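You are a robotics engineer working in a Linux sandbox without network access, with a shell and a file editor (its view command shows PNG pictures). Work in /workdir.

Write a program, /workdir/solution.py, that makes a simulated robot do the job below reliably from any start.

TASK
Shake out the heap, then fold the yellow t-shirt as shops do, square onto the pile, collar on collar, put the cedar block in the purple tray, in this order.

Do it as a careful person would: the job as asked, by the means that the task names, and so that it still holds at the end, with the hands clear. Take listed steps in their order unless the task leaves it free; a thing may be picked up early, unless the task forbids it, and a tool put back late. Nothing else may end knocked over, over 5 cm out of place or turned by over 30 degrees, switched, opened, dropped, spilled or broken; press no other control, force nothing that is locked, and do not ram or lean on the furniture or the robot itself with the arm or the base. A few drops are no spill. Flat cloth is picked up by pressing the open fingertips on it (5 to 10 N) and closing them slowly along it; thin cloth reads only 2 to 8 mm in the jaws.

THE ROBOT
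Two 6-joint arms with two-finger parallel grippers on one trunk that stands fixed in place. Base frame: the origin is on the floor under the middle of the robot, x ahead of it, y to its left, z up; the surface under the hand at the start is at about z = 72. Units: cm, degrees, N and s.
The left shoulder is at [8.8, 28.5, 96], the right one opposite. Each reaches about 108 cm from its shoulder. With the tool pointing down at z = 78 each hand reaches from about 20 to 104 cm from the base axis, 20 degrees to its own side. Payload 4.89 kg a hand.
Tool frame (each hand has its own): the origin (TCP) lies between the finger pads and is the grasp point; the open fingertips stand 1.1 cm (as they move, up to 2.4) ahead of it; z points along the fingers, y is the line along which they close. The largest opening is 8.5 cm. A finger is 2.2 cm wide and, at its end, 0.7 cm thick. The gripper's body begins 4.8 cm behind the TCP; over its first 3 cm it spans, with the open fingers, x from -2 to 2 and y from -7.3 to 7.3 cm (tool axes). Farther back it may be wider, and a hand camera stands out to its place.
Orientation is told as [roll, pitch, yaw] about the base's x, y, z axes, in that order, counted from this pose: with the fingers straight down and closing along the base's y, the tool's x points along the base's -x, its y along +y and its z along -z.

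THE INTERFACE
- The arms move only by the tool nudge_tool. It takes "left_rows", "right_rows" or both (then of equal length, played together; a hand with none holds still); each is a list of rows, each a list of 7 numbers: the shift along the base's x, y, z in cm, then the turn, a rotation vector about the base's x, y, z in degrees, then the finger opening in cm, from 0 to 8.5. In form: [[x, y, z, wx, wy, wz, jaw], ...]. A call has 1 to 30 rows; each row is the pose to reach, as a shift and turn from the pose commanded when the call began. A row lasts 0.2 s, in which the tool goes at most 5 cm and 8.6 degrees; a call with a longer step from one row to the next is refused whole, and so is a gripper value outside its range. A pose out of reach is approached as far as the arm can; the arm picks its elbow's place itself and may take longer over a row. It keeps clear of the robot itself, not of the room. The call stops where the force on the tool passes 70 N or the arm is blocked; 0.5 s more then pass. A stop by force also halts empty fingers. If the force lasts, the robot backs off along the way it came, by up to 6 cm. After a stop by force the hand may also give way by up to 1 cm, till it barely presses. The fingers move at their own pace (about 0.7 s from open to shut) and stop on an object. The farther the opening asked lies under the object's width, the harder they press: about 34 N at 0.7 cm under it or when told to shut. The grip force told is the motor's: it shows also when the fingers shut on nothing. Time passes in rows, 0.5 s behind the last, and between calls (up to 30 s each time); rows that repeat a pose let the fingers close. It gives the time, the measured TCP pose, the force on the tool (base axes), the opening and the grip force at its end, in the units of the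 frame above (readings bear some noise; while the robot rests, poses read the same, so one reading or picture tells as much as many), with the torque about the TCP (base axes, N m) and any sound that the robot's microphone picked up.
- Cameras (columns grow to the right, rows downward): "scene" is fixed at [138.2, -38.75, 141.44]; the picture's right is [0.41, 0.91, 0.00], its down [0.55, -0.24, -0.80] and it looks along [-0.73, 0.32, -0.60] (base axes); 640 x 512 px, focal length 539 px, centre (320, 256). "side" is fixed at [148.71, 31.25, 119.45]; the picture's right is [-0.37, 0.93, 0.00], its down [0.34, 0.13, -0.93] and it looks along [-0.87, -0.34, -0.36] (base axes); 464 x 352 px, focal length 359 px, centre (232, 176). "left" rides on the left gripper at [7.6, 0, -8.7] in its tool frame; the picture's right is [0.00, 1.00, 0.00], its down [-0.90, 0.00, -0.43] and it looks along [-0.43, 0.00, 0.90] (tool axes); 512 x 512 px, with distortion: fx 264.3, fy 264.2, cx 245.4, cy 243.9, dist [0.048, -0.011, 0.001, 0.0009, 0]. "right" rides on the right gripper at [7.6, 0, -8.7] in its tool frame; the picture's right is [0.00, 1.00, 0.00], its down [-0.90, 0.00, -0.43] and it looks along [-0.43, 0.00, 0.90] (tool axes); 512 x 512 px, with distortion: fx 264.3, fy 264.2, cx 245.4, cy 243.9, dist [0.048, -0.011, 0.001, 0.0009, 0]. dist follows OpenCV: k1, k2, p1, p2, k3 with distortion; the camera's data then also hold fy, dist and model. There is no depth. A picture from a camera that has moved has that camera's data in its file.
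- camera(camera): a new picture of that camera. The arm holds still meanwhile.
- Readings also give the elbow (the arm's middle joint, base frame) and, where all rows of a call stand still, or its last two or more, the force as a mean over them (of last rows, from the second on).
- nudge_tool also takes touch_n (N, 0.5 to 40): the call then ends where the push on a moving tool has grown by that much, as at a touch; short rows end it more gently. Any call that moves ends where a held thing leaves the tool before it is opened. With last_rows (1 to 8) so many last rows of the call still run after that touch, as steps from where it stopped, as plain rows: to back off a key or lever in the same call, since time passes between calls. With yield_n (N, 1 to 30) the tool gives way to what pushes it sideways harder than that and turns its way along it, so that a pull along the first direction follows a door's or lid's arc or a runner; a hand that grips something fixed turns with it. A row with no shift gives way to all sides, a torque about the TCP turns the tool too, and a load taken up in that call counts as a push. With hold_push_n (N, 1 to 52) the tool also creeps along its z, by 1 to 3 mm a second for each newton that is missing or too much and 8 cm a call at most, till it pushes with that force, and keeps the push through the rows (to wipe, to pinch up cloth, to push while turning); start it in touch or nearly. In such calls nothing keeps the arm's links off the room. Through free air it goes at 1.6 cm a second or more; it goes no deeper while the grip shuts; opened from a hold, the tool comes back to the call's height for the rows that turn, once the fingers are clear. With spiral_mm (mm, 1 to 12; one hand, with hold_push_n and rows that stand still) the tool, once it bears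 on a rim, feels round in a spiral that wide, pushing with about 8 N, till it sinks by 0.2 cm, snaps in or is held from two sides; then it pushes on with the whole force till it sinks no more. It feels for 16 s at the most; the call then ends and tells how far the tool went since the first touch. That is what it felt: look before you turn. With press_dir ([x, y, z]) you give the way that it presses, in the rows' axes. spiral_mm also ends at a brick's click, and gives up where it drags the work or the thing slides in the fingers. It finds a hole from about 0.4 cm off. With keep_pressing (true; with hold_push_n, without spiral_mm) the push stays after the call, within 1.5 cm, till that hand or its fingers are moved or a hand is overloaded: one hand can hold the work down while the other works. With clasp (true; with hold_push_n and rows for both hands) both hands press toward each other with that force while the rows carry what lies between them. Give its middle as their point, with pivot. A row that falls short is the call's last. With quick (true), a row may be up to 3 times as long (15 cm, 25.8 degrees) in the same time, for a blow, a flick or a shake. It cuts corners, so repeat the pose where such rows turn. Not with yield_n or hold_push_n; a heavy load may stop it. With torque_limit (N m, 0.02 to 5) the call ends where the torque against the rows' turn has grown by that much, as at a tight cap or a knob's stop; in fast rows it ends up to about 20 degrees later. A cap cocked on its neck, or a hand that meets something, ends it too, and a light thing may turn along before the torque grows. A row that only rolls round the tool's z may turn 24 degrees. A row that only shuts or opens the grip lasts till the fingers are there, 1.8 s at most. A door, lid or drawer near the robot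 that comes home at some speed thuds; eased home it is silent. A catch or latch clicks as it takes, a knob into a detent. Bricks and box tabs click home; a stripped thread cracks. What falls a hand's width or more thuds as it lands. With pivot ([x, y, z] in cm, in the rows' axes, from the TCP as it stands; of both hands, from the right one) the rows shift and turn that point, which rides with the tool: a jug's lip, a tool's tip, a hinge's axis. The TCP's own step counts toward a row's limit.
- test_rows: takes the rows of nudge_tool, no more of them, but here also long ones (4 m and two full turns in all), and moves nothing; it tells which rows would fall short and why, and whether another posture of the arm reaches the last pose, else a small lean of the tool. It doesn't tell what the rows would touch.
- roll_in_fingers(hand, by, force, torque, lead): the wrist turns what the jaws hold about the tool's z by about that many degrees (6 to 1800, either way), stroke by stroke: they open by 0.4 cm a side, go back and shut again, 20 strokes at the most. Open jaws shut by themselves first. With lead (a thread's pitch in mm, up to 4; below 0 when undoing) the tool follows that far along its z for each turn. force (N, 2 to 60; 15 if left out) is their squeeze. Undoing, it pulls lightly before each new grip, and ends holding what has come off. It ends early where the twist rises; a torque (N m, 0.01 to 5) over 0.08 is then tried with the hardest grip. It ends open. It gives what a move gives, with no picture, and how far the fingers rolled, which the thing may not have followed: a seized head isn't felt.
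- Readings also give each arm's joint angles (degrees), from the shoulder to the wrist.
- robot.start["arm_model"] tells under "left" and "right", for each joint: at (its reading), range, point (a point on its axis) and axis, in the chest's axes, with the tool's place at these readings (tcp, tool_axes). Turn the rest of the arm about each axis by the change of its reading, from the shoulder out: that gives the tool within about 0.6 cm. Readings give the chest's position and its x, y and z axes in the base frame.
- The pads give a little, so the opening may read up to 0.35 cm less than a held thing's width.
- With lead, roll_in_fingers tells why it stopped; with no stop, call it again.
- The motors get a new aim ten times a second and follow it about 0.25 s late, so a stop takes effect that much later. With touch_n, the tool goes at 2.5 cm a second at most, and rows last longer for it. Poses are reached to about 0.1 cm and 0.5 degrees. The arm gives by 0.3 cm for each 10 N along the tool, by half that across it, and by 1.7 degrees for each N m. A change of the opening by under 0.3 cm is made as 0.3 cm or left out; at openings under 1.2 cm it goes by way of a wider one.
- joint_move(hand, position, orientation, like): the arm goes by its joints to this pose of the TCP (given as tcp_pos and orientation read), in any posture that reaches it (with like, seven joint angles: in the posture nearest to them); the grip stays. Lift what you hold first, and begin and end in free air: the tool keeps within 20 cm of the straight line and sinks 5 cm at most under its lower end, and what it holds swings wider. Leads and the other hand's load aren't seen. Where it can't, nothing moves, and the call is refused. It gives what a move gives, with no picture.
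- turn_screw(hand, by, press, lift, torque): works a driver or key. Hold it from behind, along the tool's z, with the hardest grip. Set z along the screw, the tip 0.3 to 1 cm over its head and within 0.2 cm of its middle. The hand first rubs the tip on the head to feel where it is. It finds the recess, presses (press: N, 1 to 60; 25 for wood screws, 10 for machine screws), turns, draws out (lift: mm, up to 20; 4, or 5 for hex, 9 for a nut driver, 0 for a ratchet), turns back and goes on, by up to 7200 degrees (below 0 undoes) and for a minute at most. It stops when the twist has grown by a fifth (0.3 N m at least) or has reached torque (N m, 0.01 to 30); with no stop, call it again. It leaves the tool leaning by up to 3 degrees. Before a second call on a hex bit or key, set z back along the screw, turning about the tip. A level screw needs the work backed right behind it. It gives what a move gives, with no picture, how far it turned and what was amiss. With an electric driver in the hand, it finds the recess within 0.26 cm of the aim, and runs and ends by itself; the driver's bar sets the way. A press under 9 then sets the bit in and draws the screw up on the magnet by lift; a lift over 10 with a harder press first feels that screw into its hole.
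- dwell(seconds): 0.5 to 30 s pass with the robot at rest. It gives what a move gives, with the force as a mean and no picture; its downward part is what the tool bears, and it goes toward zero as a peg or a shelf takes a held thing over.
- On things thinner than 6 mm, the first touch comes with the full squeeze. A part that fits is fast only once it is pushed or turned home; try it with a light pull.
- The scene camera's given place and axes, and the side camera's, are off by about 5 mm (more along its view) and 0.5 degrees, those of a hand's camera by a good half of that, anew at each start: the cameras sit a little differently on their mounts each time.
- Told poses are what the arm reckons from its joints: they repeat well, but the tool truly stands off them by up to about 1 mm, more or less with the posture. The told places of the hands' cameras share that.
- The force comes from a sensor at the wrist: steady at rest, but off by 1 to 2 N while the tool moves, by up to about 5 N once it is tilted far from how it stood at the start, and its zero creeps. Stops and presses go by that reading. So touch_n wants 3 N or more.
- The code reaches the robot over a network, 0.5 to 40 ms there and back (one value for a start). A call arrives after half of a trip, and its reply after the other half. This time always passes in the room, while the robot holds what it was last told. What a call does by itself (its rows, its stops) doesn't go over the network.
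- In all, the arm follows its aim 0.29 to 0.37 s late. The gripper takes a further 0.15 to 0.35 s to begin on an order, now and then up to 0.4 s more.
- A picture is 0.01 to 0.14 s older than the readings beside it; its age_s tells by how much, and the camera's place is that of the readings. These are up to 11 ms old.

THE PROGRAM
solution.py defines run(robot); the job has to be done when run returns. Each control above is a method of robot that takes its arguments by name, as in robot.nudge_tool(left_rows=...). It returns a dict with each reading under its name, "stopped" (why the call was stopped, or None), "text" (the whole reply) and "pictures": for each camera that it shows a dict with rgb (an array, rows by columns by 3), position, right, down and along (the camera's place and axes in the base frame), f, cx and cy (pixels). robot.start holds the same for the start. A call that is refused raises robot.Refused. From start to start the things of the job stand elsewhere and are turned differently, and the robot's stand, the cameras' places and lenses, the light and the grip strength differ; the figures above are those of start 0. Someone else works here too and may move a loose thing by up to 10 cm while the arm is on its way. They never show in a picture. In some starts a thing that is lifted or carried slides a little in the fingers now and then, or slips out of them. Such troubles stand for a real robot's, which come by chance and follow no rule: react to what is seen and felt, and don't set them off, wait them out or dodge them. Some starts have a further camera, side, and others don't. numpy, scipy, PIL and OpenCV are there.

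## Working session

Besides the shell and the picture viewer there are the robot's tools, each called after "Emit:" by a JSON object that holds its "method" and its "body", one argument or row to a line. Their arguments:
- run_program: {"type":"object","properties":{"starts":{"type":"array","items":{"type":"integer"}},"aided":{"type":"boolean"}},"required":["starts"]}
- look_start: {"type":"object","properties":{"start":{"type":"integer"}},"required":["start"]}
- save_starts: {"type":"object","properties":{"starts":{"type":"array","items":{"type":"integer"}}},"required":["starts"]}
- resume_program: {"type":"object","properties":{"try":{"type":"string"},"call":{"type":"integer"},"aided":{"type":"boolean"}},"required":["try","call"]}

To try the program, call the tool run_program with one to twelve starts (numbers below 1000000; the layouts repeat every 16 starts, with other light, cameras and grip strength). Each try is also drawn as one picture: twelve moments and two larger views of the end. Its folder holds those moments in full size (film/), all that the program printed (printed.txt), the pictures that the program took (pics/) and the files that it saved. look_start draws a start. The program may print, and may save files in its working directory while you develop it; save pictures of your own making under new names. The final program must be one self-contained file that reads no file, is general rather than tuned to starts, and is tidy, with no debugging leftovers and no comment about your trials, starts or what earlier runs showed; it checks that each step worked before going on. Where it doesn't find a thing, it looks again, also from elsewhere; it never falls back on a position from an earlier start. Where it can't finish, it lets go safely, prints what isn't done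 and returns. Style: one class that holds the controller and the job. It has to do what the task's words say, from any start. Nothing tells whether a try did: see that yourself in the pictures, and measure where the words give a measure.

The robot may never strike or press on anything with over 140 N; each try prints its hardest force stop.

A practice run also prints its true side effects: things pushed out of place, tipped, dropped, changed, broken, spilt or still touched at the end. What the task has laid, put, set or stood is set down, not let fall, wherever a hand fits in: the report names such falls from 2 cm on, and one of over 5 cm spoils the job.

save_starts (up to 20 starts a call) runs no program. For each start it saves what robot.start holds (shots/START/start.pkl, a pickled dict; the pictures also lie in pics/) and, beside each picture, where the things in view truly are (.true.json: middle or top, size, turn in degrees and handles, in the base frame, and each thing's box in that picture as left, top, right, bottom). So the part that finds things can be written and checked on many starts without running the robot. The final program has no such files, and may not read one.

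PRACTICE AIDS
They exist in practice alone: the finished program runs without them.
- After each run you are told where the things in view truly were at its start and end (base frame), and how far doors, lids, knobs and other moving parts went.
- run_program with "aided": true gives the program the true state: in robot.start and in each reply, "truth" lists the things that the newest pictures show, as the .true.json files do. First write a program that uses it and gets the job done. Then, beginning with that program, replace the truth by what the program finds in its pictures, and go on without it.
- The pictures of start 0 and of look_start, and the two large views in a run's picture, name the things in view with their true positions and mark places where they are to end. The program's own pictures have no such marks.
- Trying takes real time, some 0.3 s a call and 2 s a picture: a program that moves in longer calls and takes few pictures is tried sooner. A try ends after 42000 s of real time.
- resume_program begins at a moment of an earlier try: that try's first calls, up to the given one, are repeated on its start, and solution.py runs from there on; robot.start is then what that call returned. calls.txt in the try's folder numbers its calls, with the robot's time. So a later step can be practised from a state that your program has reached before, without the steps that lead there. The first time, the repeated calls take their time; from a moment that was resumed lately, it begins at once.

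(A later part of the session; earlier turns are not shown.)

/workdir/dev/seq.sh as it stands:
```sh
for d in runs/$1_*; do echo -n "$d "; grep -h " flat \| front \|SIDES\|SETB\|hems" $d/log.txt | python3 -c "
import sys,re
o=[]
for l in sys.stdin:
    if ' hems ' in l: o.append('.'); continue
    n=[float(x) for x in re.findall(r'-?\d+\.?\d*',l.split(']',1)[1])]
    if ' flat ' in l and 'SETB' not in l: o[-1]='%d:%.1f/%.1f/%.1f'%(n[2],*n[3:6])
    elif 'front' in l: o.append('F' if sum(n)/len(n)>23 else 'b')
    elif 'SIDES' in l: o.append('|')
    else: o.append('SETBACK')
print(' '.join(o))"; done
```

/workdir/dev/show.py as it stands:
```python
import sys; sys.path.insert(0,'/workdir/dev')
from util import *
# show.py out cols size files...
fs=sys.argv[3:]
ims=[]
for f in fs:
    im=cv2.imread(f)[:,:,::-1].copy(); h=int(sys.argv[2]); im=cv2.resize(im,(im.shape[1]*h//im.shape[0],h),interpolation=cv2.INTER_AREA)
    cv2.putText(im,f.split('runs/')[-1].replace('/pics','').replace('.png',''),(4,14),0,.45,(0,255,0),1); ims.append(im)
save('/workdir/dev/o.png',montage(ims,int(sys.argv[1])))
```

```bash
cd /workdir; for s in 345 361 377 393 337 338 339 340 341 343 346 349; do echo "== $s"; grep -h "package\|on pile\|SETBACK\|short" runs/027_start$s/log.txt | cut -c1-200; grep -h "front" runs/027_start$s/log.txt | tail -1; done; sh dev/seq.sh 027
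```

```text
== 345
[ 1352 179.0] package [73.8, 1.8, -177.7] [21.9, 18.2] 0.06
[ 1352 179.0] short [-0.0, 0.0] [-1.6, -0.9] spots [7.5, -7.2] [7.5, 7.3] [63.6, 8.6, 72.9, -87.7, -6.5, 24.8, 5.0]
[ 1352 179.0] short [-0.0, 0.0] [-1.6, -0.9] spots [7.5, -7.2] [7.5, 7.3] [63.6, 8.6, 72.9, -87.7, -6.5, 24.8, 5.0]
[ 1352 179.0] short [-0.0, 0.0] [-1.6, -0.9] spots [7.5, -7.2] [7.5, 7.3] [63.6, 8.6, 72.9, -87.7, -6.5, 24.8, 5.0]
[ 1352 179.0] short [-0.0, 0.0] [-1.6, -0.9] spots [7.5, -7.2] [7.5, 7.3] [63.6, 8.6, 72.9, -87.7, -6.5, 24.8, 5.0]
[ 1706 206.4] on pile [-0.6, -0.6] 1.44 [20.9, 17.4] 0.07 [[-1.5, -1.3], [-0.4, -0.0]] 0.99
[ 1706 206.4] SETBACK the collar does not show in the middle
[ 3182 458.0] package [74.3, 0.2, -178.8] [21.6, 19.0] 0.06
[ 3182 458.0] short [-0.0, 0.0] [-1.3, -0.7] spots [7.3, -7.7] [7.3, 7.7] [64.3, 7.7, 72.9, -88.8, -6.0, 24.9, 5.0]
[ 3182 458.0] short [-0.0, 0.0] [-1.3, -0.7] spots [7.3, -7.7] [7.3, 7.7] [64.3, 7.7, 72.9, -88.8, -6.0, 24.9, 5.0]
[ 3182 458.0] short [-0.0, 0.0] [-1.3, -0.7] spots [7.3, -7.7] [7.3, 7.7] [64.3, 7.7, 72.9, -88.8, -6.0, 24.9, 5.0]
[ 3182 458.0] short [-0.0, 0.0] [-1.3, -0.7] spots [7.3, -7.7] [7.3, 7.7] [64.3, 7.7, 72.9, -88.8, -6.0, 24.9, 5.0]
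[ 3425 484.7] on pile [-1.0, 0.2] 0.43 [20.4, 19.2] 0.09 [[-2.2, 0.5], [-0.2, -0.1]] 0.91
[ 3425 484.7] SETBACK the shirt does not lie square on the pile
[ 4504 668.0] package [74.1, 1.7, -181.0] [21.2, 19.7] 0.08
[ 4504 668.0] short [-0.0, 0.0] [-1.3, -0.7] spots [6.8, -7.2] [6.8, 8.0] [64.9, 9.0, 72.9, -91.0, -5.0, 25.1, 5.0]
[ 4504 668.0] short [-0.0, 0.0] [-1.3, -0.7] spots [6.8, -7.2] [6.8, 8.0] [64.9, 9.0, 72.9, -91.0, -5.0, 25.1, 5.0]
[ 4504 668.0] short [-0.0, 0.0] [-1.3, -0.7] spots [6.8, -7.2] [6.8, 8.0] [64.9, 9.0, 72.9, -91.0, -5.0, 25.1, 5.0]
[ 4504 668.0] short [-0.0, 0.0] [-1.3, -0.7] spots [6.8, -7.2] [6.8, 8.0] [64.9, 9.0, 72.9, -91.0, -5.0, 25.1, 5.0]
[ 4740 695.4] on pile [-0.8, -0.7] -2.51 [20.3, 19.9] 0.11 [[-2.1, -0.4], [-0.2, 1.4]] 1.34
[ 4740 695.4] front [33.79999923706055]
== 361
[ 1346 172.4] package [74.3, 0.3, -181.5] [22.2, 19.5] 0.08
[ 1346 172.4] short [-0.0, 0.0] [-1.5, -0.8] spots [7.9, -7.8] [7.9, 7.9] [64.2, 8.3, 72.9, -91.5, -4.8, 25.1, 5.0]
[ 1346 172.4] short [-0.0, 0.0] [-1.5, -0.8] spots [7.9, -7.8] [7.9, 7.9] [64.2, 8.3, 72.9, -91.5, -4.8, 25.1, 5.0]
[ 1346 172.4] short [-0.0, 0.0] [-1.5, -0.8] spots [7.9, -7.8] [7.9, 7.9] [64.2, 8.3, 72.9, -91.5, -4.8, 25.1, 5.0]
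[ 1346 172.4] short [-0.0, 0.0] [-1.5, -0.8] spots [7.9, -7.8] [7.9, 7.9] [64.2, 8.3, 72.9, -91.5, -4.8, 25.1, 5.0]
[ 1694 200.0] on pile [-0.7, -0.7] -3.85 [22.5, 20.2] 0.08 [[-0.9, -0.5], [0.7, 1.6]] 1.12
[ 1799 302.4] SETBACK the block would not go in the tray
[ 1868 372.9] SETBACK the block would not go in the tray
[ 1941 446.6] SETBACK the block would not go in the tray
[ 2019 522.5] SETBACK the block would not go in the tray
[ 2097 597.0] SETBACK the block would not go in the tray
[ 2175 671.1] SETBACK the block would not go in the tray
[ 1695 200.0] front [53.79999923706055]
== 377
[ 1351 169.0] package [73.4, 1.1, -178.4] [22.5, 17.9] 0.06
[ 1351 169.0] short [-0.0, 0.0] [-1.7, -1.0] spots [8.1, -7.0] [8.1, 7.1] [62.6, 7.9, 72.9, -88.4, -6.2, 24.8, 5.0]
[ 1351 169.0] short [-0.0, 0.0] [-1.7, -1.0] spots [8.1, -7.0] [8.1, 7.1] [62.6, 7.9, 72.9, -88.4, -6.2, 24.8, 5.0]
[ 1351 169.0] short [-0.0, 0.0] [-1.7, -1.0] spots [8.1, -7.0] [8.1, 7.1] [62.6, 7.9, 72.9, -88.4, -6.2, 24.8, 5.0]
[ 1352 169.0] short [-0.0, 0.0] [-1.7, -1.0] spots [8.1, -7.0] [8.1, 7.1] [62.6, 7.9, 72.9, -88.4, -6.2, 24.8, 5.0]
[ 1663 195.7] on pile [1.0, -1.2] 0.17 [24.2, 18.8] 0.11 [[1.5, -1.4], [-0.4, 1.0]] 1.02
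[ 1664 195.7] front [74.19999694824219]
== 393
[ 1338 173.5] package [73.9, 1.5, -179.3] [22.3, 18.1] 0.07
[ 1338 173.5] short [-0.0, 0.0] [-1.4, -0.8] spots [7.6, -7.3] [7.6, 7.2] [63.7, 8.7, 72.9, -89.3, -5.8, 24.9, 5.0]
[ 1338 173.5] short [-0.0, 0.0] [-1.4, -0.8] spots [7.6, -7.3] [7.6, 7.2] [63.7, 8.7, 72.9, -89.3, -5.8, 24.9, 5.0]
[ 1338 173.5] short [-0.0, 0.0] [-1.4, -0.8] spots [7.6, -7.3] [7.6, 7.2] [63.7, 8.7, 72.9, -89.3, -5.8, 24.9, 5.0]
[ 1338 173.5] short [-0.0, 0.0] [-1.4, -0.8] spots [7.6, -7.3] [7.6, 7.2] [63.7, 8.7, 72.9, -89.3, -5.8, 24.9, 5.0]
[ 1659 199.9] on pile [-0.9, -1.0] -0.06 [21.9, 18.9] 0.07 [[-1.4, -1.1], [0.2, 0.9]] 0.9
[ 1659 199.9] front [34.900001525878906]
== 337
[ 1326 172.3] package [56.0, 7.7, -0.4] [22.5, 18.8] 0.07
[ 1326 172.3] short [-0.0, -0.0] [-0.0, -0.0] spots [7.8, 7.6] [7.8, -7.6] [66.2, 0.0, 72.9, 89.6, 5.3, -25.0, 5.0]
[ 1326 172.3] short [-0.0, -0.0] [-0.0, -0.0] spots [7.8, 7.6] [7.8, -7.6] [66.2, 0.0, 72.9, 89.6, 5.3, -25.0, 5.0]
[ 1326 172.3] short [-0.0, -0.0] [-0.0, -0.0] spots [7.8, 7.6] [7.8, -7.6] [66.2, 0.0, 72.9, 89.6, 5.3, -25.0, 5.0]
[ 1326 172.3] short [-0.0, -0.0] [-0.0, -0.0] spots [7.8, 7.6] [7.8, -7.6] [66.2, 0.0, 72.9, 89.6, 5.3, -25.0, 5.0]
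[ 1691 200.8] on pile [0.3, 0.5] 1.49 [22.3, 19.7] 0.08 [[0.0, 0.8], [-0.6, -0.3]] 0.76
[ 1691 200.8] front [66.30000305175781]
== 338
[ 1343 173.1] package [73.8, 0.1, -175.9] [22.3, 19.1] 0.1
[ 1343 173.1] short [-0.0, 0.0] [-0.0, -0.0] spots [7.6, -7.7] [7.6, 7.6] [63.1, 7.0, 72.9, -85.9, -7.3, 24.5, 5.0]
[ 1343 173.1] short [-0.0, 0.0] [-0.0, -0.0] spots [7.6, -7.7] [7.6, 7.6] [63.1, 7.0, 72.9, -85.9, -7.3, 24.5, 5.0]
[ 1343 173.1] short [-0.0, 0.0] [-0.0, -0.0] spots [7.6, -7.7] [7.6, 7.6] [63.1, 7.0, 72.9, -85.9, -7.3, 24.5, 5.0]
[ 1343 173.1] short [-0.0, 0.0] [-0.0, -0.0] spots [7.6, -7.7] [7.6, 7.6] [63.1, 7.0, 72.9, -85.9, -7.3, 24.5, 5.0]
[ 1699 202.4] on pile [0.4, 0.1] -1.49 [23.8, 19.3] 0.1 [[0.4, 0.3], [0.0, 0.0]] 0.82
[ 1699 202.4] front [82.80000305175781]
== 339
[ 1187 153.3] package [56.3, -1.3, 5.3] [22.2, 18.2] 0.06
[ 1187 153.3] short [-1.0, -2.2] [-0.0, -0.0] spots [7.7, 7.3] [7.7, -7.2] [67.1, -7.5, 72.9, 95.3, 7.8, -24.4, 5.0]
[ 1188 153.3] short [-1.0, -2.2] [-0.0, -0.0] spots [7.7, 7.3] [7.7, -7.2] [67.1, -7.5, 72.9, 95.3, 7.8, -24.4, 5.0]
[ 1188 153.3] short [-1.0, -2.2] [-0.0, -0.0] spots [7.7, 7.3] [7.7, -7.2] [67.1, -7.5, 72.9, 95.3, 7.8, -24.4, 5.0]
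[ 1188 153.3] short [-1.0, -2.2] [-0.0, -0.0] spots [7.7, 7.3] [7.7, -7.2] [67.1, -7.5, 72.9, 95.3, 7.8, -24.4, 5.0]
[ 1552 181.7] on pile [-0.4, -1.4] -2.62 [22.0, 18.8] 0.08 [[-0.9, -1.3], [0.2, 1.7]] 0.67
[ 1552 181.7] front [66.5]
== 340
[ 1380 175.2] package [56.4, 0.2, 5.0] [22.3, 18.2] 0.08
[ 1380 175.2] short [-0.0, -0.0] [-0.0, -0.0] spots [8.0, 7.2] [8.0, -7.1] [67.4, -6.0, 72.6, 95.0, 6.5, -11.8, 5.0]
[ 1380 175.2] short [-0.0, -0.0] [-0.0, -0.0] spots [8.0, 7.2] [8.0, -7.1] [67.4, -6.0, 72.6, 95.0, 6.5, -11.8, 5.0]
[ 1380 175.2] short [-0.0, -0.0] [-0.0, -0.0] spots [8.0, 7.2] [8.0, -7.1] [67.4, -6.0, 72.6, 95.0, 6.5, -11.8, 5.0]
[ 1381 175.2] short [-0.0, -0.0] [-0.0, -0.0] spots [8.0, 7.2] [8.0, -7.1] [67.4, -6.0, 72.6, 95.0, 6.5, -11.8, 5.0]
[ 1724 203.2] on pile [0.1, 0.1] -0.63 [21.9, 18.6] 0.08 [[-0.2, -0.1], [-0.2, -0.2]] 0.9
[ 1724 203.2] front [50.5]
== 341
[ 1358 174.5] package [74.1, 0.5, -181.0] [22.2, 19.8] 0.09
[ 1358 174.5] short [-0.0, 0.0] [-0.0, -0.0] spots [7.8, -7.9] [7.8, 8.1] [63.9, 8.5, 72.7, -91.0, -5.3, 14.2, 5.0]
[ 1358 174.5] short [-0.0, 0.0] [-0.0, -0.0] spots [7.8, -7.9] [7.8, 8.1] [63.9, 8.5, 72.7, -91.0, -5.3, 14.2, 5.0]
[ 1358 174.5] short [-0.0, 0.0] [-0.0, -0.0] spots [7.8, -7.9] [7.8, 8.1] [63.9, 8.5, 72.7, -91.0, -5.3, 14.2, 5.0]
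[ 1358 174.5] short [-0.0, 0.0] [-0.0, -0.0] spots [7.8, -7.9] [7.8, 8.1] [63.9, 8.5, 72.7, -91.0, -5.3, 14.2, 5.0]
[ 1702 203.1] on pile [-0.1, 0.3] 3.05 [22.6, 20.6] 0.12 [[-0.5, 1.3], [-0.4, 0.1]] 1.09
[ 1702 203.1] SETBACK the shirt on the pile is not neat
[ 3361 472.9] package [73.1, 1.2, -182.0] [22.6, 19.0] 0.07
[ 3361 472.9] short [-0.0, 0.0] [-0.0, -0.0] spots [7.9, -7.5] [7.9, 7.4] [62.9, 9.1, 72.7, -92.0, -5.0, 15.0, 5.0]
[ 3361 472.9] short [-0.0, 0.0] [-0.0, -0.0] spots [7.9, -7.5] [7.9, 7.4] [62.9, 9.1, 72.7, -92.0, -5.0, 15.0, 5.0]
[ 3361 472.9] short [-0.0, 0.0] [-0.0, -0.0] spots [7.9, -7.5] [7.9, 7.4] [62.9, 9.1, 72.7, -92.0, -5.0, 15.0, 5.0]
[ 3361 472.9] short [-0.0, 0.0] [-0.0, -0.0] spots [7.9, -7.5] [7.9, 7.4] [62.9, 9.1, 72.7, -92.0, -5.0, 15.0, 5.0]
[ 3588 499.6] on pile [0.7, 0.1] -2.12 [23.5, 19.5] 0.07 [[1.0, 0.2], [-0.2, 0.2]] 1.24
[ 3588 499.6] front [83.0]
== 343
[ 1369 169.7] package [73.7, -1.1, -177.8] [22.0, 19.3] 0.08
[ 1369 169.7] short [-0.0, 0.0] [-0.0, -0.0] spots [7.7, -7.8] [7.7, 7.8] [63.3, 6.4, 72.8, -87.8, -6.4, 22.9, 5.0]
[ 1369 169.7] short [-0.0, 0.0] [-0.0, -0.0] spots [7.7, -7.8] [7.7, 7.8] [63.3, 6.4, 72.8, -87.8, -6.4, 22.9, 5.0]
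[ 1369 169.7] short [-0.0, 0.0] [-0.0, -0.0] spots [7.7, -7.8] [7.7, 7.8] [63.3, 6.4, 72.8, -87.8, -6.4, 22.9, 5.0]
[ 1369 169.7] short [-0.0, 0.0] [-0.0, -0.0] spots [7.7, -7.8] [7.7, 7.8] [63.3, 6.4, 72.8, -87.8, -6.4, 22.9, 5.0]
[ 1708 198.9] on pile [0.8, -0.2] -1.43 [23.0, 19.3] 0.11 [[0.4, -0.3], [-0.7, 0.4]] 0.98
[ 1708 198.9] front [86.5]
== 346
[ 1407 181.3] package [61.2, -2.2, 0.3] [21.8, 18.3] 0.06
[ 1407 181.3] short [-0.0, -0.0] [-0.0, -0.0] spots [7.7, 7.3] [7.7, -7.3] [71.4, -9.4, 72.8, 90.3, 5.6, -19.1, 5.0]
[ 1407 181.3] short [-0.0, -0.0] [-0.0, -0.0] spots [7.7, 7.3] [7.7, -7.3] [71.4, -9.4, 72.8, 90.3, 5.6, -19.1, 5.0]
[ 1408 181.3] short [-0.0, -0.0] [-0.0, -0.0] spots [7.7, 7.3] [7.7, -7.3] [71.4, -9.4, 72.8, 90.3, 5.6, -19.1, 5.0]
[ 1408 181.3] short [-0.0, -0.0] [-0.0, -0.0] spots [7.7, 7.3] [7.7, -7.3] [71.4, -9.4, 72.8, 90.3, 5.6, -19.1, 5.0]
[ 1742 209.8] on pile [-0.5, 0.3] 2.22 [22.0, 18.8] 0.1 [[-0.9, 0.5], [0.1, -0.3]] 0.63
[ 1742 209.8] front [64.69999694824219]
== 349
[ 1397 179.8] package [58.2, -1.6, -2.5] [22.1, 18.4] 0.07
[ 1397 179.8] short [-0.0, -0.0] [-0.0, -0.0] spots [7.7, 7.2] [7.7, -7.3] [68.1, -9.4, 72.9, 87.5, 4.4, -25.2, 5.0]
[ 1397 179.8] short [-0.0, -0.0] [-0.0, -0.0] spots [7.7, 7.2] [7.7, -7.3] [68.1, -9.4, 72.9, 87.5, 4.4, -25.2, 5.0]
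[ 1397 179.8] short [-0.0, -0.0] [-0.0, -0.0] spots [7.7, 7.2] [7.7, -7.3] [68.1, -9.4, 72.9, 87.5, 4.4, -25.2, 5.0]
[ 1397 179.8] short [-0.0, -0.0] [-0.0, -0.0] spots [7.7, 7.2] [7.7, -7.3] [68.1, -9.4, 72.9, 87.5, 4.4, -25.2, 5.0]
[ 1740 209.2] on pile [-0.5, 0.4] 2.07 [22.5, 19.7] 0.1 [[-0.7, 0.8], [0.5, -0.3]] 0.87
[ 1740 209.2] front [58.099998474121094]
runs/027_start337 . -4:12.2/12.8/9.2 92:1.6/1.5/-1.0 b 179:0.9/1.0/0.2 b | F
runs/027_start338 . 174:11.8/12.7/11.5 -88:1.2/0.8/-0.5 b 3:1.3/1.0/-0.1 b | F
runs/027_start339 . -3:15.8/16.4/9.9 -91:1.9/1.1/-1.0 b -177:1.2/0.8/-0.3 b | F
runs/027_start340 . -2:11.7/12.5/10.4 91:1.2/1.3/-0.4 b -178:1.4/1.1/-0.5 b | F
runs/027_start341 . 176:11.7/12.5/11.0 89:1.5/2.0/-0.9 b -2:1.8/0.8/-0.9 b | SETBACK . . 73:0.9/3.9/0.3 -178:9.4/10.1/9.4 85:1.1/1.4/-0.5 F -74:1.4/0.8/-0.8 b -1:1.2/1.8/-0.7 b | F
runs/027_start343 . 173:12.0/13.0/10.4 94:1.4/1.0/-0.6 b 3:1.8/0.9/-0.6 b | F
runs/027_start345 . 175:12.3/13.2/11.3 -91:1.8/1.2/-1.0 b 1:1.3/0.5/-0.4 b | b SETBACK . . 78:3.8/4.1/2.8 91:1.4/2.1/-0.5 F -73:1.0/1.5/-1.0 b 1:1.0/0.3/-0.5 b | SETBACK . . 77:1.5/1.7/-0.0 b 0:0.8/2.0/-0.1 b | F
runs/027_start346 . -1:11.7/12.4/11.2 -87:1.3/1.1/-0.2 b 179:0.9/1.2/0.1 b | F
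runs/027_start349 . -1:12.2/13.1/12.0 -86:0.9/2.1/-0.2 b 176:1.2/1.0/-0.6 b | F
runs/027_start361 . 178:11.8/12.9/11.1 -92:1.5/0.6/-0.7 b -2:1.4/0.5/-0.8 b | F SETBACK SETBACK SETBACK SETBACK SETBACK SETBACK
runs/027_start377 . 176:12.7/13.8/12.2 -89:1.2/0.7/-0.5 b 0:0.8/0.9/-0.0 b | F
runs/027_start393 . 176:12.0/12.9/11.2 -91:1.1/1.1/-0.3 b 0:1.5/0.9/-0.7 b | F
```

```bash
cd /workdir; grep -n "on pile" runs/027_start361/log.txt; awk '/on pile/{f=1} f' runs/027_start361/log.txt | cut -c1-260 | head -70; echo; awk '/on pile/{f=1} f' runs/027_start393/log.txt | cut -c1-260 | head -50
```

```text
88:[ 1694 200.0] on pile [-0.7, -0.7] -3.85 [22.5, 20.2] 0.08 [[-0.9, -0.5], [0.7, 1.6]] 1.12
[ 1694 200.0] on pile [-0.7, -0.7] -3.85 [22.5, 20.2] 0.08 [[-0.9, -0.5], [0.7, 1.6]] 1.12
[ 1695 200.0] front [53.79999923706055]
[ 1697 201.8] snap 10 [81.8, -39.7] 418
[ 1697 201.8] found [98.1, -40.6] 90.0 14.75 7.25
[ 1700 205.1] snap 11 [81.8, -39.7] 418
[ 1700 205.1] found [95.9, 30.2] 71.57 5.14 3.87
[ 1706 211.7]   gripped | [ 95.9 30.3 72.3 -18.1 0. -0.2] F [0.1, -0.1, -0.2] T [7.0, 5.0] w 4.8 j -19 -19 | [ 42. -42.1 102.1 0.2 0. 0. ] F [0.0, -0.3, 0.2] T [2.0, 1.0] w 4.03 j -22 22
[ 1706 211.7] block [2.0, 1.5] 8.0 0.0 True
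[ 1710 215.2]   carried | [62.1 0.1 73.7 0.3 -0.2 -0.3] F [0.1, 0.1, -0.6] T [0.0, 2.0] w 4.8 j 26 26 | [ 42. -42.1 102.1 0.2 0.1 0. ] F [0.1, -0.3, 0.1] T [4.0, 2.0] w 4.03 j -22 22
[ 1711 216.7]   set | [62.1 0.1 72.4 0.3 -0.2 -0.3] F [0.5, -0.1, 1.1] T [-4.0, 4.0] w 4.8 j 26 26 | [ 42. -42.1 102.1 0.2 0. 0. ] F [0.0, 0.0, 0.1] T [0.0, 1.0] w 4.03 j -22 22
[ 1717 223.3] snap 12 [81.8, -39.7] 418
[ 1717 223.3] found [98.1, -40.6] 90.0 14.75 7.25
[ 1720 226.5] snap 13 [81.8, -39.7] 418
[ 1720 226.5] found [61.9, -0.1] 90.0 4.75 3.75
[ 1726 234.6]   gripped | [ 42. 42. 102. -0.2 0.1 -0. ] F [0.3, -0.1, -0.5] T [6.0, 4.0] w 4.0 j -22 -22 | [61.9 -0.2 72.2 0.1 0. 0. ] F [-0.4, 0.1, 0.1] T [-2.0, -5.0] w 4.8 j 26 -26
[ 1726 234.6] block [2.0, 1.5] 8.0 0.0 True
[ 1732 239.3]   carried | [ 42. 42. 102. -0.2 0.1 -0. ] F [0.5, -0.5, -0.5] T [8.0, 7.0] w 4.0 j -22 -22 | [ 98.1 -40.7 76.9 0.4 -1.2 0.1] F [-0.1, 0.2, 0.2] T [-6.0, -1.0] w 4.68 j -8 8
[ 1735 239.8]     ! stopped in row 1 (right hand): the held thing left the tool; the commanded pose is now the measured one
[ 1737 242.1]   carried | [ 41.9 42. 102. -0.2 0.1 -0. ] F [0.2, 0.4, -0.2] T [-2.0, 3.0] w 4.0 j -22 -22 | [ 98.2 -20.6 73.5 -0.2 -5.8 -1.2] F [-0.3, 0.4, -0.1] T [-7.0, -4.0] w 2.67 j 5 -5
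[ 1738 243.7]   set | [ 42. 42. 102. -0.2 0.1 -0. ] F [0.1, 0.1, -0.5] T [2.0, 3.0] w 4.0 j -22 -22 | [ 98.1 -20.6 72. -0.2 -5.9 -1.3] F [-0.3, 0.2, 1.0] T [-3.0, -5.0] w 2.67 j 5 -5
[ 1743 249.4] snap 14 [81.8, -39.7] 418
[ 1743 249.4] found [98.1, -40.6] 90.0 14.75 7.25
[ 1745 252.2] snap 15 [81.8, -39.7] 418
[ 1745 252.2] found [99.0, -42.3] 85.24 5.96 3.94
[ 1755 260.6] snap 16 [85.8, -41.1] 504
[ 1755 260.6] found [98.9, -41.4] 80.54 5.34 3.86
[ 1764 269.2] snap 17 [85.8, -41.0] 504
[ 1764 269.2] found [98.8, -41.4] 78.69 5.34 3.82
[ 1775 279.5] snap 18 [85.8, -41.1] 502
[ 1775 279.5] found [98.8, -41.4] 80.54 5.38 3.78
[ 1784 288.9] snap 19 [85.7, -41.0] 503
[ 1784 288.9] found [98.8, -41.4] 80.54 5.34 3.82
[ 1793 297.5] snap 20 [85.8, -41.1] 503
[ 1793 297.5] found [98.8, -41.4] 80.54 5.34 3.82
[ 1799 302.4] SETBACK the block would not go in the tray
[ 1803 307.8] snap 21 [85.8, -41.1] 504
[ 1803 307.8] found [98.8, -41.4] 79.7 5.39 3.8
[ 1812 316.5] snap 22 [85.8, -41.1] 503
[ 1812 316.5] found [98.9, -41.4] 80.54 5.38 3.82
[ 1820 325.0] snap 23 [85.8, -41.0] 503
[ 1820 325.0] found [98.8, -41.4] 80.54 5.43 3.82
[ 1829 333.5] snap 24 [85.8, -41.0] 503
[ 1829 333.5] found [98.8, -41.4] 78.69 5.34 3.87
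[ 1837 342.0] snap 25 [85.8, -41.1] 504
[ 1837 342.0] found [98.8, -41.4] 78.69 5.34 3.82
[ 1846 350.6] snap 26 [85.8, -41.1] 504
[ 1846 350.6] found [98.8, -41.4] 80.54 5.34 3.82
[ 1854 359.4] snap 27 [85.8, -41.1] 503
[ 1854 359.4] found [98.8, -41.4] 80.54 5.34 3.82
[ 1863 368.0] snap 28 [85.8, -41.1] 504
[ 1863 368.0] found [98.9, -41.4] 81.25 5.38 3.82
[ 1868 372.9] SETBACK the block would not go in the tray
[ 1872 378.3] snap 29 [85.8, -41.1] 503
[ 1872 378.3] found [98.9, -41.4] 81.87 5.37 3.82
[ 1881 386.8] snap 30 [85.8, -41.1] 503
[ 1881 386.8] found [98.8, -41.4] 80.54 5.34 3.82
[ 1889 395.2] snap 31 [85.8, -41.1] 504
[ 1889 395.2] found [98.8, -41.4] 80.54 5.38 3.82
[ 1898 404.6] snap 32 [85.8, -41.0] 503
[ 1898 404.6] found [98.8, -41.4] 78.69 5.34 3.82
[ 1907 414.0] snap 33 [85.8, -41.1] 502
[ 1907 414.0] found [98.8, -41.4] 80.54 5.34 3.82
[ 1917 423.4] snap 34 [85.8, -41.1] 503
[ 1917 423.4] found [98.8, -41.4] 78.69 5.34 3.87
[ 1926 432.8] snap 35 [85.8, -41.1] 502
[ 1926 432.8] found [98.8, -41.4] 80.54 5.38 3.82
[ 1935 441.5] snap 36 [85.8, -41.1] 503
[ 1935 441.5] found [98.8, -41.4] 78.69 5.3 3.82
[ 1941 446.6] SETBACK the block would not go in the tray
[ 1945 453.0] snap 37 [85.8, -41.1] 503

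[ 1659 199.9] on pile [-0.9, -1.0] -0.06 [21.9, 18.9] 0.07 [[-1.4, -1.1], [0.2, 0.9]] 0.9
[ 1659 199.9] front [34.900001525878906]
[ 1662 202.4] snap 10 [81.9, -39.2] 384
[ 1662 202.4] found [98.4, -40.1] 90.0 14.75 7.25
[ 1665 206.4] snap 11 [81.9, -39.2] 384
[ 1665 206.4] found [95.3, 30.6] 71.57 5.14 3.87
[ 1672 213.8]   gripped | [ 95.3 30.6 72.3 -18.1 -0.1 0. ] F [-0.1, 0.0, 0.0] T [-1.0, 0.0] w 4.8 j -19 -20 | [ 42. -41.9 102.1 -0.2 -0.2 -0.3] F [0.3, -0.3, -0.5] T [4.0, 4.0] w 4.04 j -22 22
[ 1672 213.8] block [2.0, 1.5] 8.0 0.0 True
[ 1676 217.3]   carried | [61.9 0. 73.7 0. -0.2 -0.4] F [0.7, -0.1, -0.6] T [0.0, 12.0] w 4.8 j 26 26 | [ 41.9 -41.9 102.1 -0.2 -0.2 -0.3] F [0.5, -0.1, -0.7] T [0.0, 7.0] w 4.04 j -22 22
[ 1678 218.8]   set | [62. 0. 72.4 -0.1 -0.1 -0.3] F [0.5, -0.2, 0.2] T [-1.0, 8.0] w 4.8 j 26 26 | [ 42. -41.9 102.1 -0.2 -0.2 -0.3] F [0.4, -0.2, -0.4] T [2.0, 5.0] w 4.04 j -22 22
[ 1684 225.8] snap 12 [81.9, -39.2] 384
[ 1684 225.8] found [98.4, -40.1] -90.0 14.75 7.25
[ 1687 229.7] snap 13 [81.9, -39.2] 384
[ 1687 229.7] found [62.1, 0.2] 90.0 5.0 3.75
[ 1694 238.3]   gripped | [ 42. 42. 102. 0.2 0.1 0.3] F [0.2, -0.5, -0.2] T [6.0, 3.0] w 4.04 j -22 -22 | [62.1 0.3 74.4 -0.3 -0.2 -0.4] F [0.8, -0.3, -0.8] T [6.0, 11.0] w 0.0 j 26 -26
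[ 1694 238.3] block [2.0, 1.5] 8.0 1.7 False
[ 1700 244.1] snap 14 [81.9, -39.2] 384
[ 1700 244.1] found [98.4, -40.1] 90.0 14.75 7.25
[ 1703 248.0] snap 15 [81.9, -39.2] 384
[ 1703 248.0] found [64.4, 5.8] 90.0 5.0 3.75
[ 1713 257.1]   gripped | [ 42. 42. 102. 0.2 -0. 0.2] F [0.0, -0.5, 0.2] T [9.0, 1.0] w 3.96 j -22 -22 | [ 64.4 5.8 72.2 -89.9 0.3 0.2] F [0.9, -0.3, -0.8] T [5.0, 12.0] w 3.2 j 119 -119
[ 1713 257.1] block [2.0, 1.5] 6.4 0.0 True
[ 1718 262.0]   carried | [ 42. 42. 102. 0.2 -0. 0.2] F [0.4, -0.1, -0.2] T [1.0, 8.0] w 3.96 j -22 -22 | [ 98.4 -40.2 76.8 0.2 -2. 0.2] F [0.8, -0.6, -1.1] T [7.0, 12.0] w 3.2 j -7 7
[ 1722 264.5]   set | [ 42. 42. 102. 0.2 -0. 0.2] F [0.5, 0.1, -0.4] T [-2.0, 10.0] w 3.96 j -22 -22 | [ 98.3 -40.2 72.8 0.2 -1.5 0.3] F [0.2, -0.4, 1.6] T [6.0, 6.0] w 3.2 j -7 7
[ 1726 269.0] snap 16 [81.9, -39.2] 384
[ 1726 269.0] found [98.4, -40.1] 90.0 14.75 7.25
[ 1728 270.2] snap 17 [81.9, -39.2] 384
[ 1728 270.2] found [99.4, -39.8] 0.0 5.25 3.5
[ 1731 273.6] END
```

```bash
cd /workdir; cat dev/fin.py; for d in runs/0*_start*; do s=${d##*start}; if [ $((s%16)) = 9 ] && [ -f $d/log.txt ]; then echo "== $d"; grep -h "package\|on pile" $d/log.txt | cut -c14-200; fi; done
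```

```text
import sys,re; sys.path.insert(0,'/workdir/dev')
from util import *
# fin.py run tag [starts]: the pictures taken at log lines (by clock) -> rows
def pics_at(d,t,w=.45):
    calls=[l.split() for l in open(d+'/calls.txt')]; cams=[c for c in calls if c[3]=='camera']
    fs=[f for f in sorted(glob.glob(d+'/pics/*.png')) if '/000_' not in f]
    return [f for c,f in zip(cams[len(cams)-len(fs):],fs) if abs(float(c[1])-t)<=w]
def times(d,tag): return [float(re.match(r'\[ *\d+ +([\d.]+)\]',l).group(1)) for l in open(d+'/log.txt') if re.match(r'\[ *\d+ +[\d.]+\] +'+tag,l)]
def crop(f,size):
    p=loadpic(f); im=p['rgb']; c=im.astype(float)+4
    m=((c[...,2]/c[...,1]<.5)&(c[...,1]/c[...,0]>.62)&(c[...,0]>80)).astype(np.uint8); m=cv2.morphologyEx(m,cv2.MORPH_OPEN,np.ones((5,5)))
    n,l,st,ce=cv2.connectedComponentsWithStats(m)
    if n<2: u,h=np.array(im.shape[1::-1])/2,200
    else: k=1+np.argmax(st[1:,4]); u=st[k,:2]+st[k,2:4]/2; h=max(max(st[k,2:4])*.72,40)
    s=size/2/h; M=np.array([[s,0,size/2-s*u[0]],[0,s,size/2-s*u[1]]]); o=cv2.warpAffine(im,M,(size,size),flags=cv2.INTER_CUBIC)
    cv2.putText(o,f.split('start')[-1].replace('/pics','').replace('.png',''),(4,14),0,.45,(0,255,0),1); return o
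if __name__=='__main__':
    run,size,cols=sys.argv[1],int(sys.argv[2]),int(sys.argv[3]); tags=sys.argv[4].split(','); ims=[]
    for d in ([f'runs/{run}_start{s}' for s in sys.argv[5:]] or sorted(glob.glob(f'runs/{run}_start*'),key=lambda d:int(d.split('start')[1]))):
        for tag in tags:
            name,i,j=(tag.split(':')+['-1','0'])[:3] if tag.count(':')==0 else tag.split(':')
            try: ims.append(crop(pics_at(d,times(d,name)[int(i)])[int(j)],size))
            except Exception as e: ims.append(np.zeros((size,size,3),np.uint8))
    save('dev/o.png',montage(ims,cols))
== runs/010_start9
== runs/011_start9
== runs/012_start9
 package [71.3, -0.2, 3.1] [22.6, 19.2] 0.08
 on pile [9.6, -40.5] 2.29 [22.6, 19.2] 0.08
== runs/013_start25
 package [73.9, 1.0, 3.0] [21.2, 19.4] 0.08
 on pile [0.9, -3.2] 14.89 [26.2, 20.5] 0.2 [[-0.4, 0.7], [4.8, 0.4], [3.0, -6.0], [-2.3, 7.2]]
== runs/014_start41
 package [73.1, 0.9, -179.9] [22.3, 18.8] 0.05
 on pile [1.1, 0.8] 4.12 [24.6, 19.4] 0.07 [[1.0, 1.7], [2.4, -1.6], [0.3, -0.0], [-1.1, 0.2]]
== runs/014_start57
== runs/014_start73
 package [73.4, 0.8, -177.1] [22.7, 19.6] 0.08
 on pile [1.3, 1.1] 7.49 [24.0, 20.5] 0.14 [[0.5, 3.4], [3.2, -2.0], [0.6, 0.2], [-2.1, 1.1]]
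== runs/015_start105
 package [74.0, 0.9, -174.3] [21.9, 18.4] 0.07
 on pile [1.5, 0.4] 4.79 [23.6, 18.8] 0.14 [[2.3, 0.8], [-0.9, -0.6]]
== runs/015_start89
 package [74.0, 0.0, -179.8] [22.0, 18.5] 0.07
 on pile [1.3, -0.0] 2.63 [23.9, 19.4] 0.13 [[1.3, 0.2], [-1.1, -0.2]]
== runs/016_start105
 package [74.0, 0.9, -174.1] [21.8, 18.3] 0.07
 on pile [1.0, 0.4] 3.37 [22.9, 19.6] 0.14 [[1.5, 1.0], [-0.5, -0.3]]
== runs/017_start105
 package [74.0, 0.9, -174.1] [21.9, 18.3] 0.07
 on pile [1.8, -0.6] -2.07 [21.9, 18.8] 0.07 [[1.4, -0.7], [-2.1, 0.8]]
== runs/018_start105
 package [74.0, 0.9, -174.3] [21.9, 18.3] 0.07
 on pile [1.7, 0.1] -0.45 [23.3, 18.7] 0.1 [[2.0, 0.0], [-1.3, -0.1]]
== runs/019_start121
 package [73.7, 1.3, -177.3] [22.2, 18.3] 0.06
 on pile [1.9, 0.0] -1.82 [24.3, 18.6] 0.13 [[2.2, 0.0], [-1.3, -0.3]]
== runs/019_start137
 package [73.6, 0.4, -180.7] [21.8, 18.0] 0.07
 on pile [0.2, -0.0] -4.02 [20.5, 18.7] 0.09 [[-0.9, -0.3], [-1.3, 0.2]]
 package [73.6, 0.9, -179.4] [21.8, 17.8] 0.05
 on pile [2.2, -0.4] -2.7 [22.7, 18.7] 0.11 [[1.8, -0.0], [-2.0, 0.4]]
== runs/023_start105
 package [74.0, 0.9, -174.3] [21.9, 18.3] 0.07
 on pile [0.9, 0.2] 8.89 [24.8, 17.7] 0.19 [[1.3, 0.0], [-0.2, -0.8]]
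== runs/024_start153
 package [74.4, 1.6, -177.2] [21.7, 18.6] 0.07
 on pile [2.0, 0.2] -4.38 [22.6, 19.2] 0.08 [[1.5, 0.4], [-2.3, -0.0]] 0.55
 on pile [0.9, 0.0] -1.3 [23.8, 19.5] 0.12 [[1.0, -0.1], [-0.6, 0.2]] 1.09
== runs/024_start169
 package [74.5, 3.1, -176.1] [21.1, 18.1] 0.05
 on pile [0.9, -0.1] -2.1 [20.0, 19.0] 0.08 [[-0.5, -0.2], [-2.3, 0.3]] 1.03
] package [73.9, 2.2, -171.8] [21.4, 18.6] 0.07
] on pile [0.8, 0.6] 0.94 [21.6, 18.8] 0.08 [[0.1, 0.6], [-1.6, -0.9]] 0.64
== runs/024_start217
 package [75.4, 0.6, -175.4] [21.2, 18.2] 0.04
 on pile [1.5, -0.3] -7.12 [22.4, 18.4] 0.1 [[0.7, -0.5], [-1.0, 0.3]] 0.6
 on pile [1.1, -0.4] -3.24 [22.7, 18.4] 0.12 [[0.8, -0.9], [-0.7, 0.3]] 1.02
 on pile [0.8, -0.5] -1.76 [22.5, 18.8] 0.13 [[0.5, -0.9], [-0.7, 0.4]] 1.25
== runs/025_start313
 package [74.1, 0.7, -180.6] [21.8, 18.1] 0.05
 on pile [1.7, -0.2] 0.53 [21.8, 18.7] 0.09 [[1.1, -0.3], [-2.3, -0.0]] 0.9
 on pile [1.2, -0.2] 0.95 [22.1, 18.7] 0.1 [[0.8, -0.2], [-1.6, -0.0]] 1.06
== runs/025_start329
 package [74.8, 0.8, -173.4] [22.0, 18.3] 0.05
 on pile [2.7, 0.1] 1.05 [23.1, 18.0] 0.08 [[2.7, -0.4], [-2.6, -0.4]] 0.6
 on pile [1.4, -0.1] -0.13 [24.5, 18.3] 0.09 [[2.1, -0.5], [-0.6, -0.3]] 0.93
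 on pile [0.7, -0.2] 0.71 [24.7, 18.2] 0.08 [[1.4, -0.6], [0.2, -0.3]] 0.67
== runs/026_start1609
 package [73.9, 0.7, -175.4] [21.8, 18.4] 0.06
 on pile [2.2, 0.2] -4.32 [22.9, 19.1] 0.11 [[1.8, 0.1], [-2.4, 0.0]] 0.82
 on pile [0.8, 0.1] -0.05 [23.3, 19.3] 0.12 [[1.0, 0.3], [-0.6, 0.0]] 1.62
 package [72.7, 0.7, -173.9] [22.5, 18.7] 0.06
 on pile [2.8, 0.2] 1.25 [22.4, 19.7] 0.11 [[2.5, 0.6], [-3.1, -0.0]] 1.42
 on pile [1.9, 0.4] 1.83 [24.0, 19.7] 0.11 [[2.5, 0.9], [-1.4, -0.1]] 1.73
 on pile [1.0, 0.5] 3.19 [24.2, 19.7] 0.12 [[2.1, 0.9], [-0.4, -0.1]] 1.87
 package [73.9, 0.5, -178.4] [22.0, 18.1] 0.05
 on pile [1.8, 0.5] -2.4 [23.0, 19.5] 0.1 [[1.5, 0.6], [-1.8, -0.0]] 1.33
] package [73.8, 1.6, 185.0] [22.4, 19.3] 0.07
] on pile [2.4, -0.3] -8.19 [22.9, 19.8] 0.12 [[2.8, -0.1], [-2.6, 1.3]] 1.05
] on pile [1.5, -0.5] -2.27 [24.3, 19.7] 0.12 [[2.2, -0.3], [-0.8, 1.1]] 1.43
== runs/027_start345
 package [73.8, 1.8, -177.7] [21.9, 18.2] 0.06
 on pile [-0.6, -0.6] 1.44 [20.9, 17.4] 0.07 [[-1.5, -1.3], [-0.4, -0.0]] 0.99
 package [74.3, 0.2, -178.8] [21.6, 19.0] 0.06
 on pile [-1.0, 0.2] 0.43 [20.4, 19.2] 0.09 [[-2.2, 0.5], [-0.2, -0.1]] 0.91
 package [74.1, 1.7, -181.0] [21.2, 19.7] 0.08
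 on pile [-0.8, -0.7] -2.51 [20.3, 19.9] 0.11 [[-2.1, -0.4], [-0.2, 1.4]] 1.34
== runs/027_start361
 package [74.3, 0.3, -181.5] [22.2, 19.5] 0.08
 on pile [-0.7, -0.7] -3.85 [22.5, 20.2] 0.08 [[-0.9, -0.5], [0.7, 1.6]] 1.12
== runs/027_start377
 package [73.4, 1.1, -178.4] [22.5, 17.9] 0.06
 on pile [1.0, -1.2] 0.17 [24.2, 18.8] 0.11 [[1.5, -1.4], [-0.4, 1.0]] 1.02
== runs/027_start393
 package [73.9, 1.5, -179.3] [22.3, 18.1] 0.07
 on pile [-0.9, -1.0] -0.06 [21.9, 18.9] 0.07 [[-1.4, -1.1], [0.2, 0.9]] 0.9
```

```bash
cd /workdir; python dev/fin.py 027 300 6 "on pile:-1:0,on pile:-1:1"
```

```text
(no output)
```

View /workdir/dev/o.png

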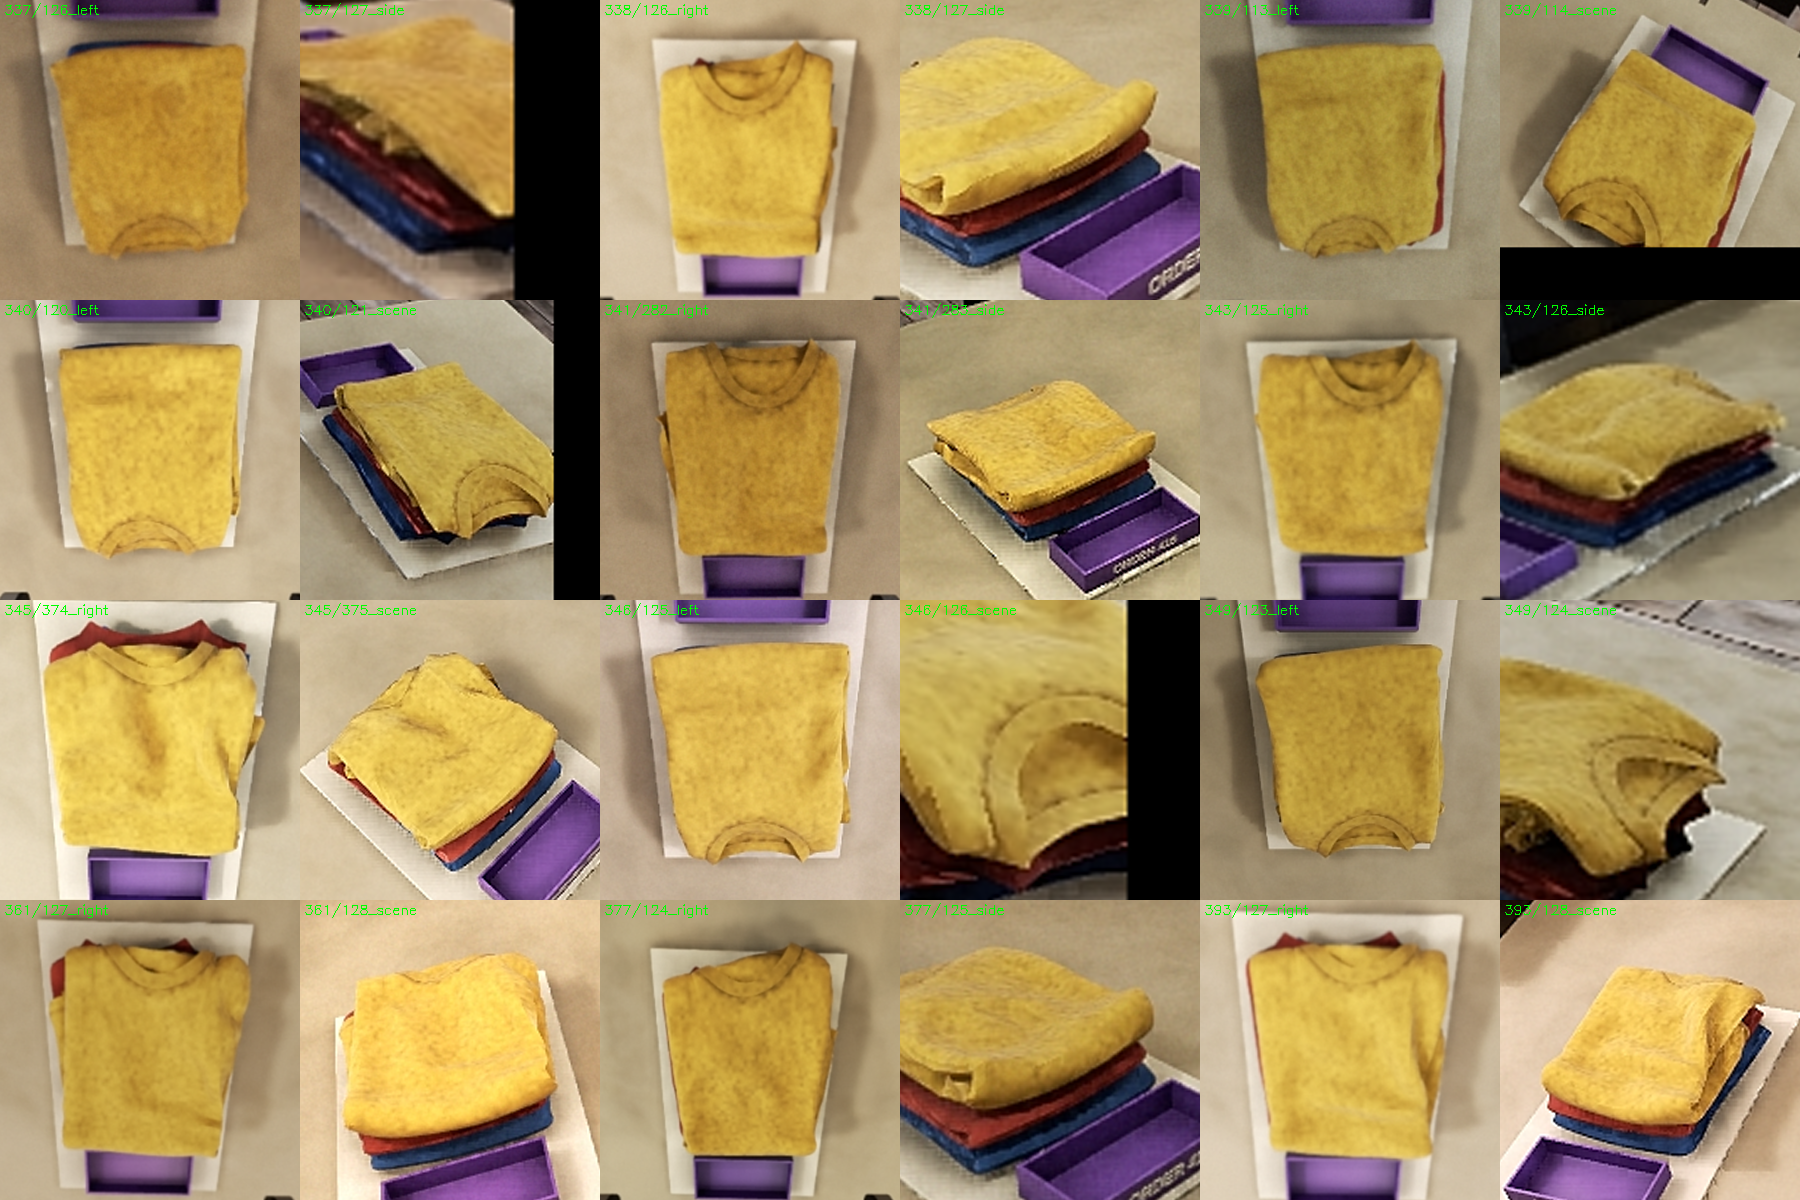

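```bash
cd /workdir; python dev/fin.py 027 300 4 "hung:0:0,over:0:0,laid:-1:0,on pile:0:1" 345 361 377 393 343; cp dev/o.png dev/m0.png; python dev/show.py 4 400 runs/027_start361/snap_1[4-7].png; cat dev/util.py | head -60
```

```text
import pickle,cv2,numpy as np,json,glob,os
def project(p,P):
    d=np.asarray(P,float)-np.asarray(p['position'])
    z=d@np.asarray(p['along']); x=d@np.asarray(p['right'])/z; y=d@np.asarray(p['down'])/z
    if 'dist' in p:
        k1,k2,p1,p2,k3=p['dist']; r=x*x+y*y; g=1+k1*r+k2*r*r+k3*r**3
        x,y=x*g+2*p1*x*y+p2*(r+2*x*x), y*g+p1*(r+2*y*y)+2*p2*x*y
        z=np.where(r>2.5,-1,z)
    u=x*p['f']+p['cx']; v=y*p.get('fy',p['f'])+p['cy']
    return np.stack([np.where(z>0,u,-1),np.where(z>0,v,-1)],-1)
def ortho(p,z=72,x0=20,x1=135,y0=-80,y1=90,res=0.25):
    xs=np.arange(x1,x0,-res); ys=np.arange(y1,y0,-res)
    X,Y=np.meshgrid(xs,ys,indexing='ij')
    uv=project(p,np.stack([X,Y,np.full_like(X,z)],-1)).astype(np.float32)
    return cv2.remap(p['rgb'],uv[...,0],uv[...,1],cv2.INTER_CUBIC)
def grid(im,x1,y1,res,step=10):
    im=im.copy();H,W=im.shape[:2]
    for x in range(0,200,step):
        r=int((x1-x)/res)
        if 0<=r<H: cv2.line(im,(0,r),(8,r),(0,255,0),1); cv2.putText(im,str(x),(10,r+4),0,.35,(0,255,0),1)
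    for y in range(-200,200,step):
        c=int((y1-y)/res)
        if 0<=c<W: cv2.line(im,(c,0),(c,8),(0,255,0),1); cv2.putText(im,str(y),(c-8,20),0,.35,(0,255,0),1)
    return im
def loadpic(f):
    p=json.load(open(f[:-4]+'.json')); p['rgb']=cv2.imread(f)[:,:,::-1].copy(); return p
def montage(ims,n,size=None):
    if size: ims=[cv2.resize(i,size,interpolation=cv2.INTER_AREA) for i in ims]
    H=max(i.shape[0] for i in ims);W=max(i.shape[1] for i in ims)
    ims=[np.pad(i,((0,H-i.shape[0]),(0,W-i.shape[1]),(0,0))) for i in ims]
    while len(ims)%n: ims.append(np.zeros_like(ims[0]))
    return np.vstack([np.hstack(ims[i:i+n]) for i in range(0,len(ims),n)])
def save(f,im): cv2.imwrite(f,np.ascontiguousarray(im[:,:,::-1]))
```

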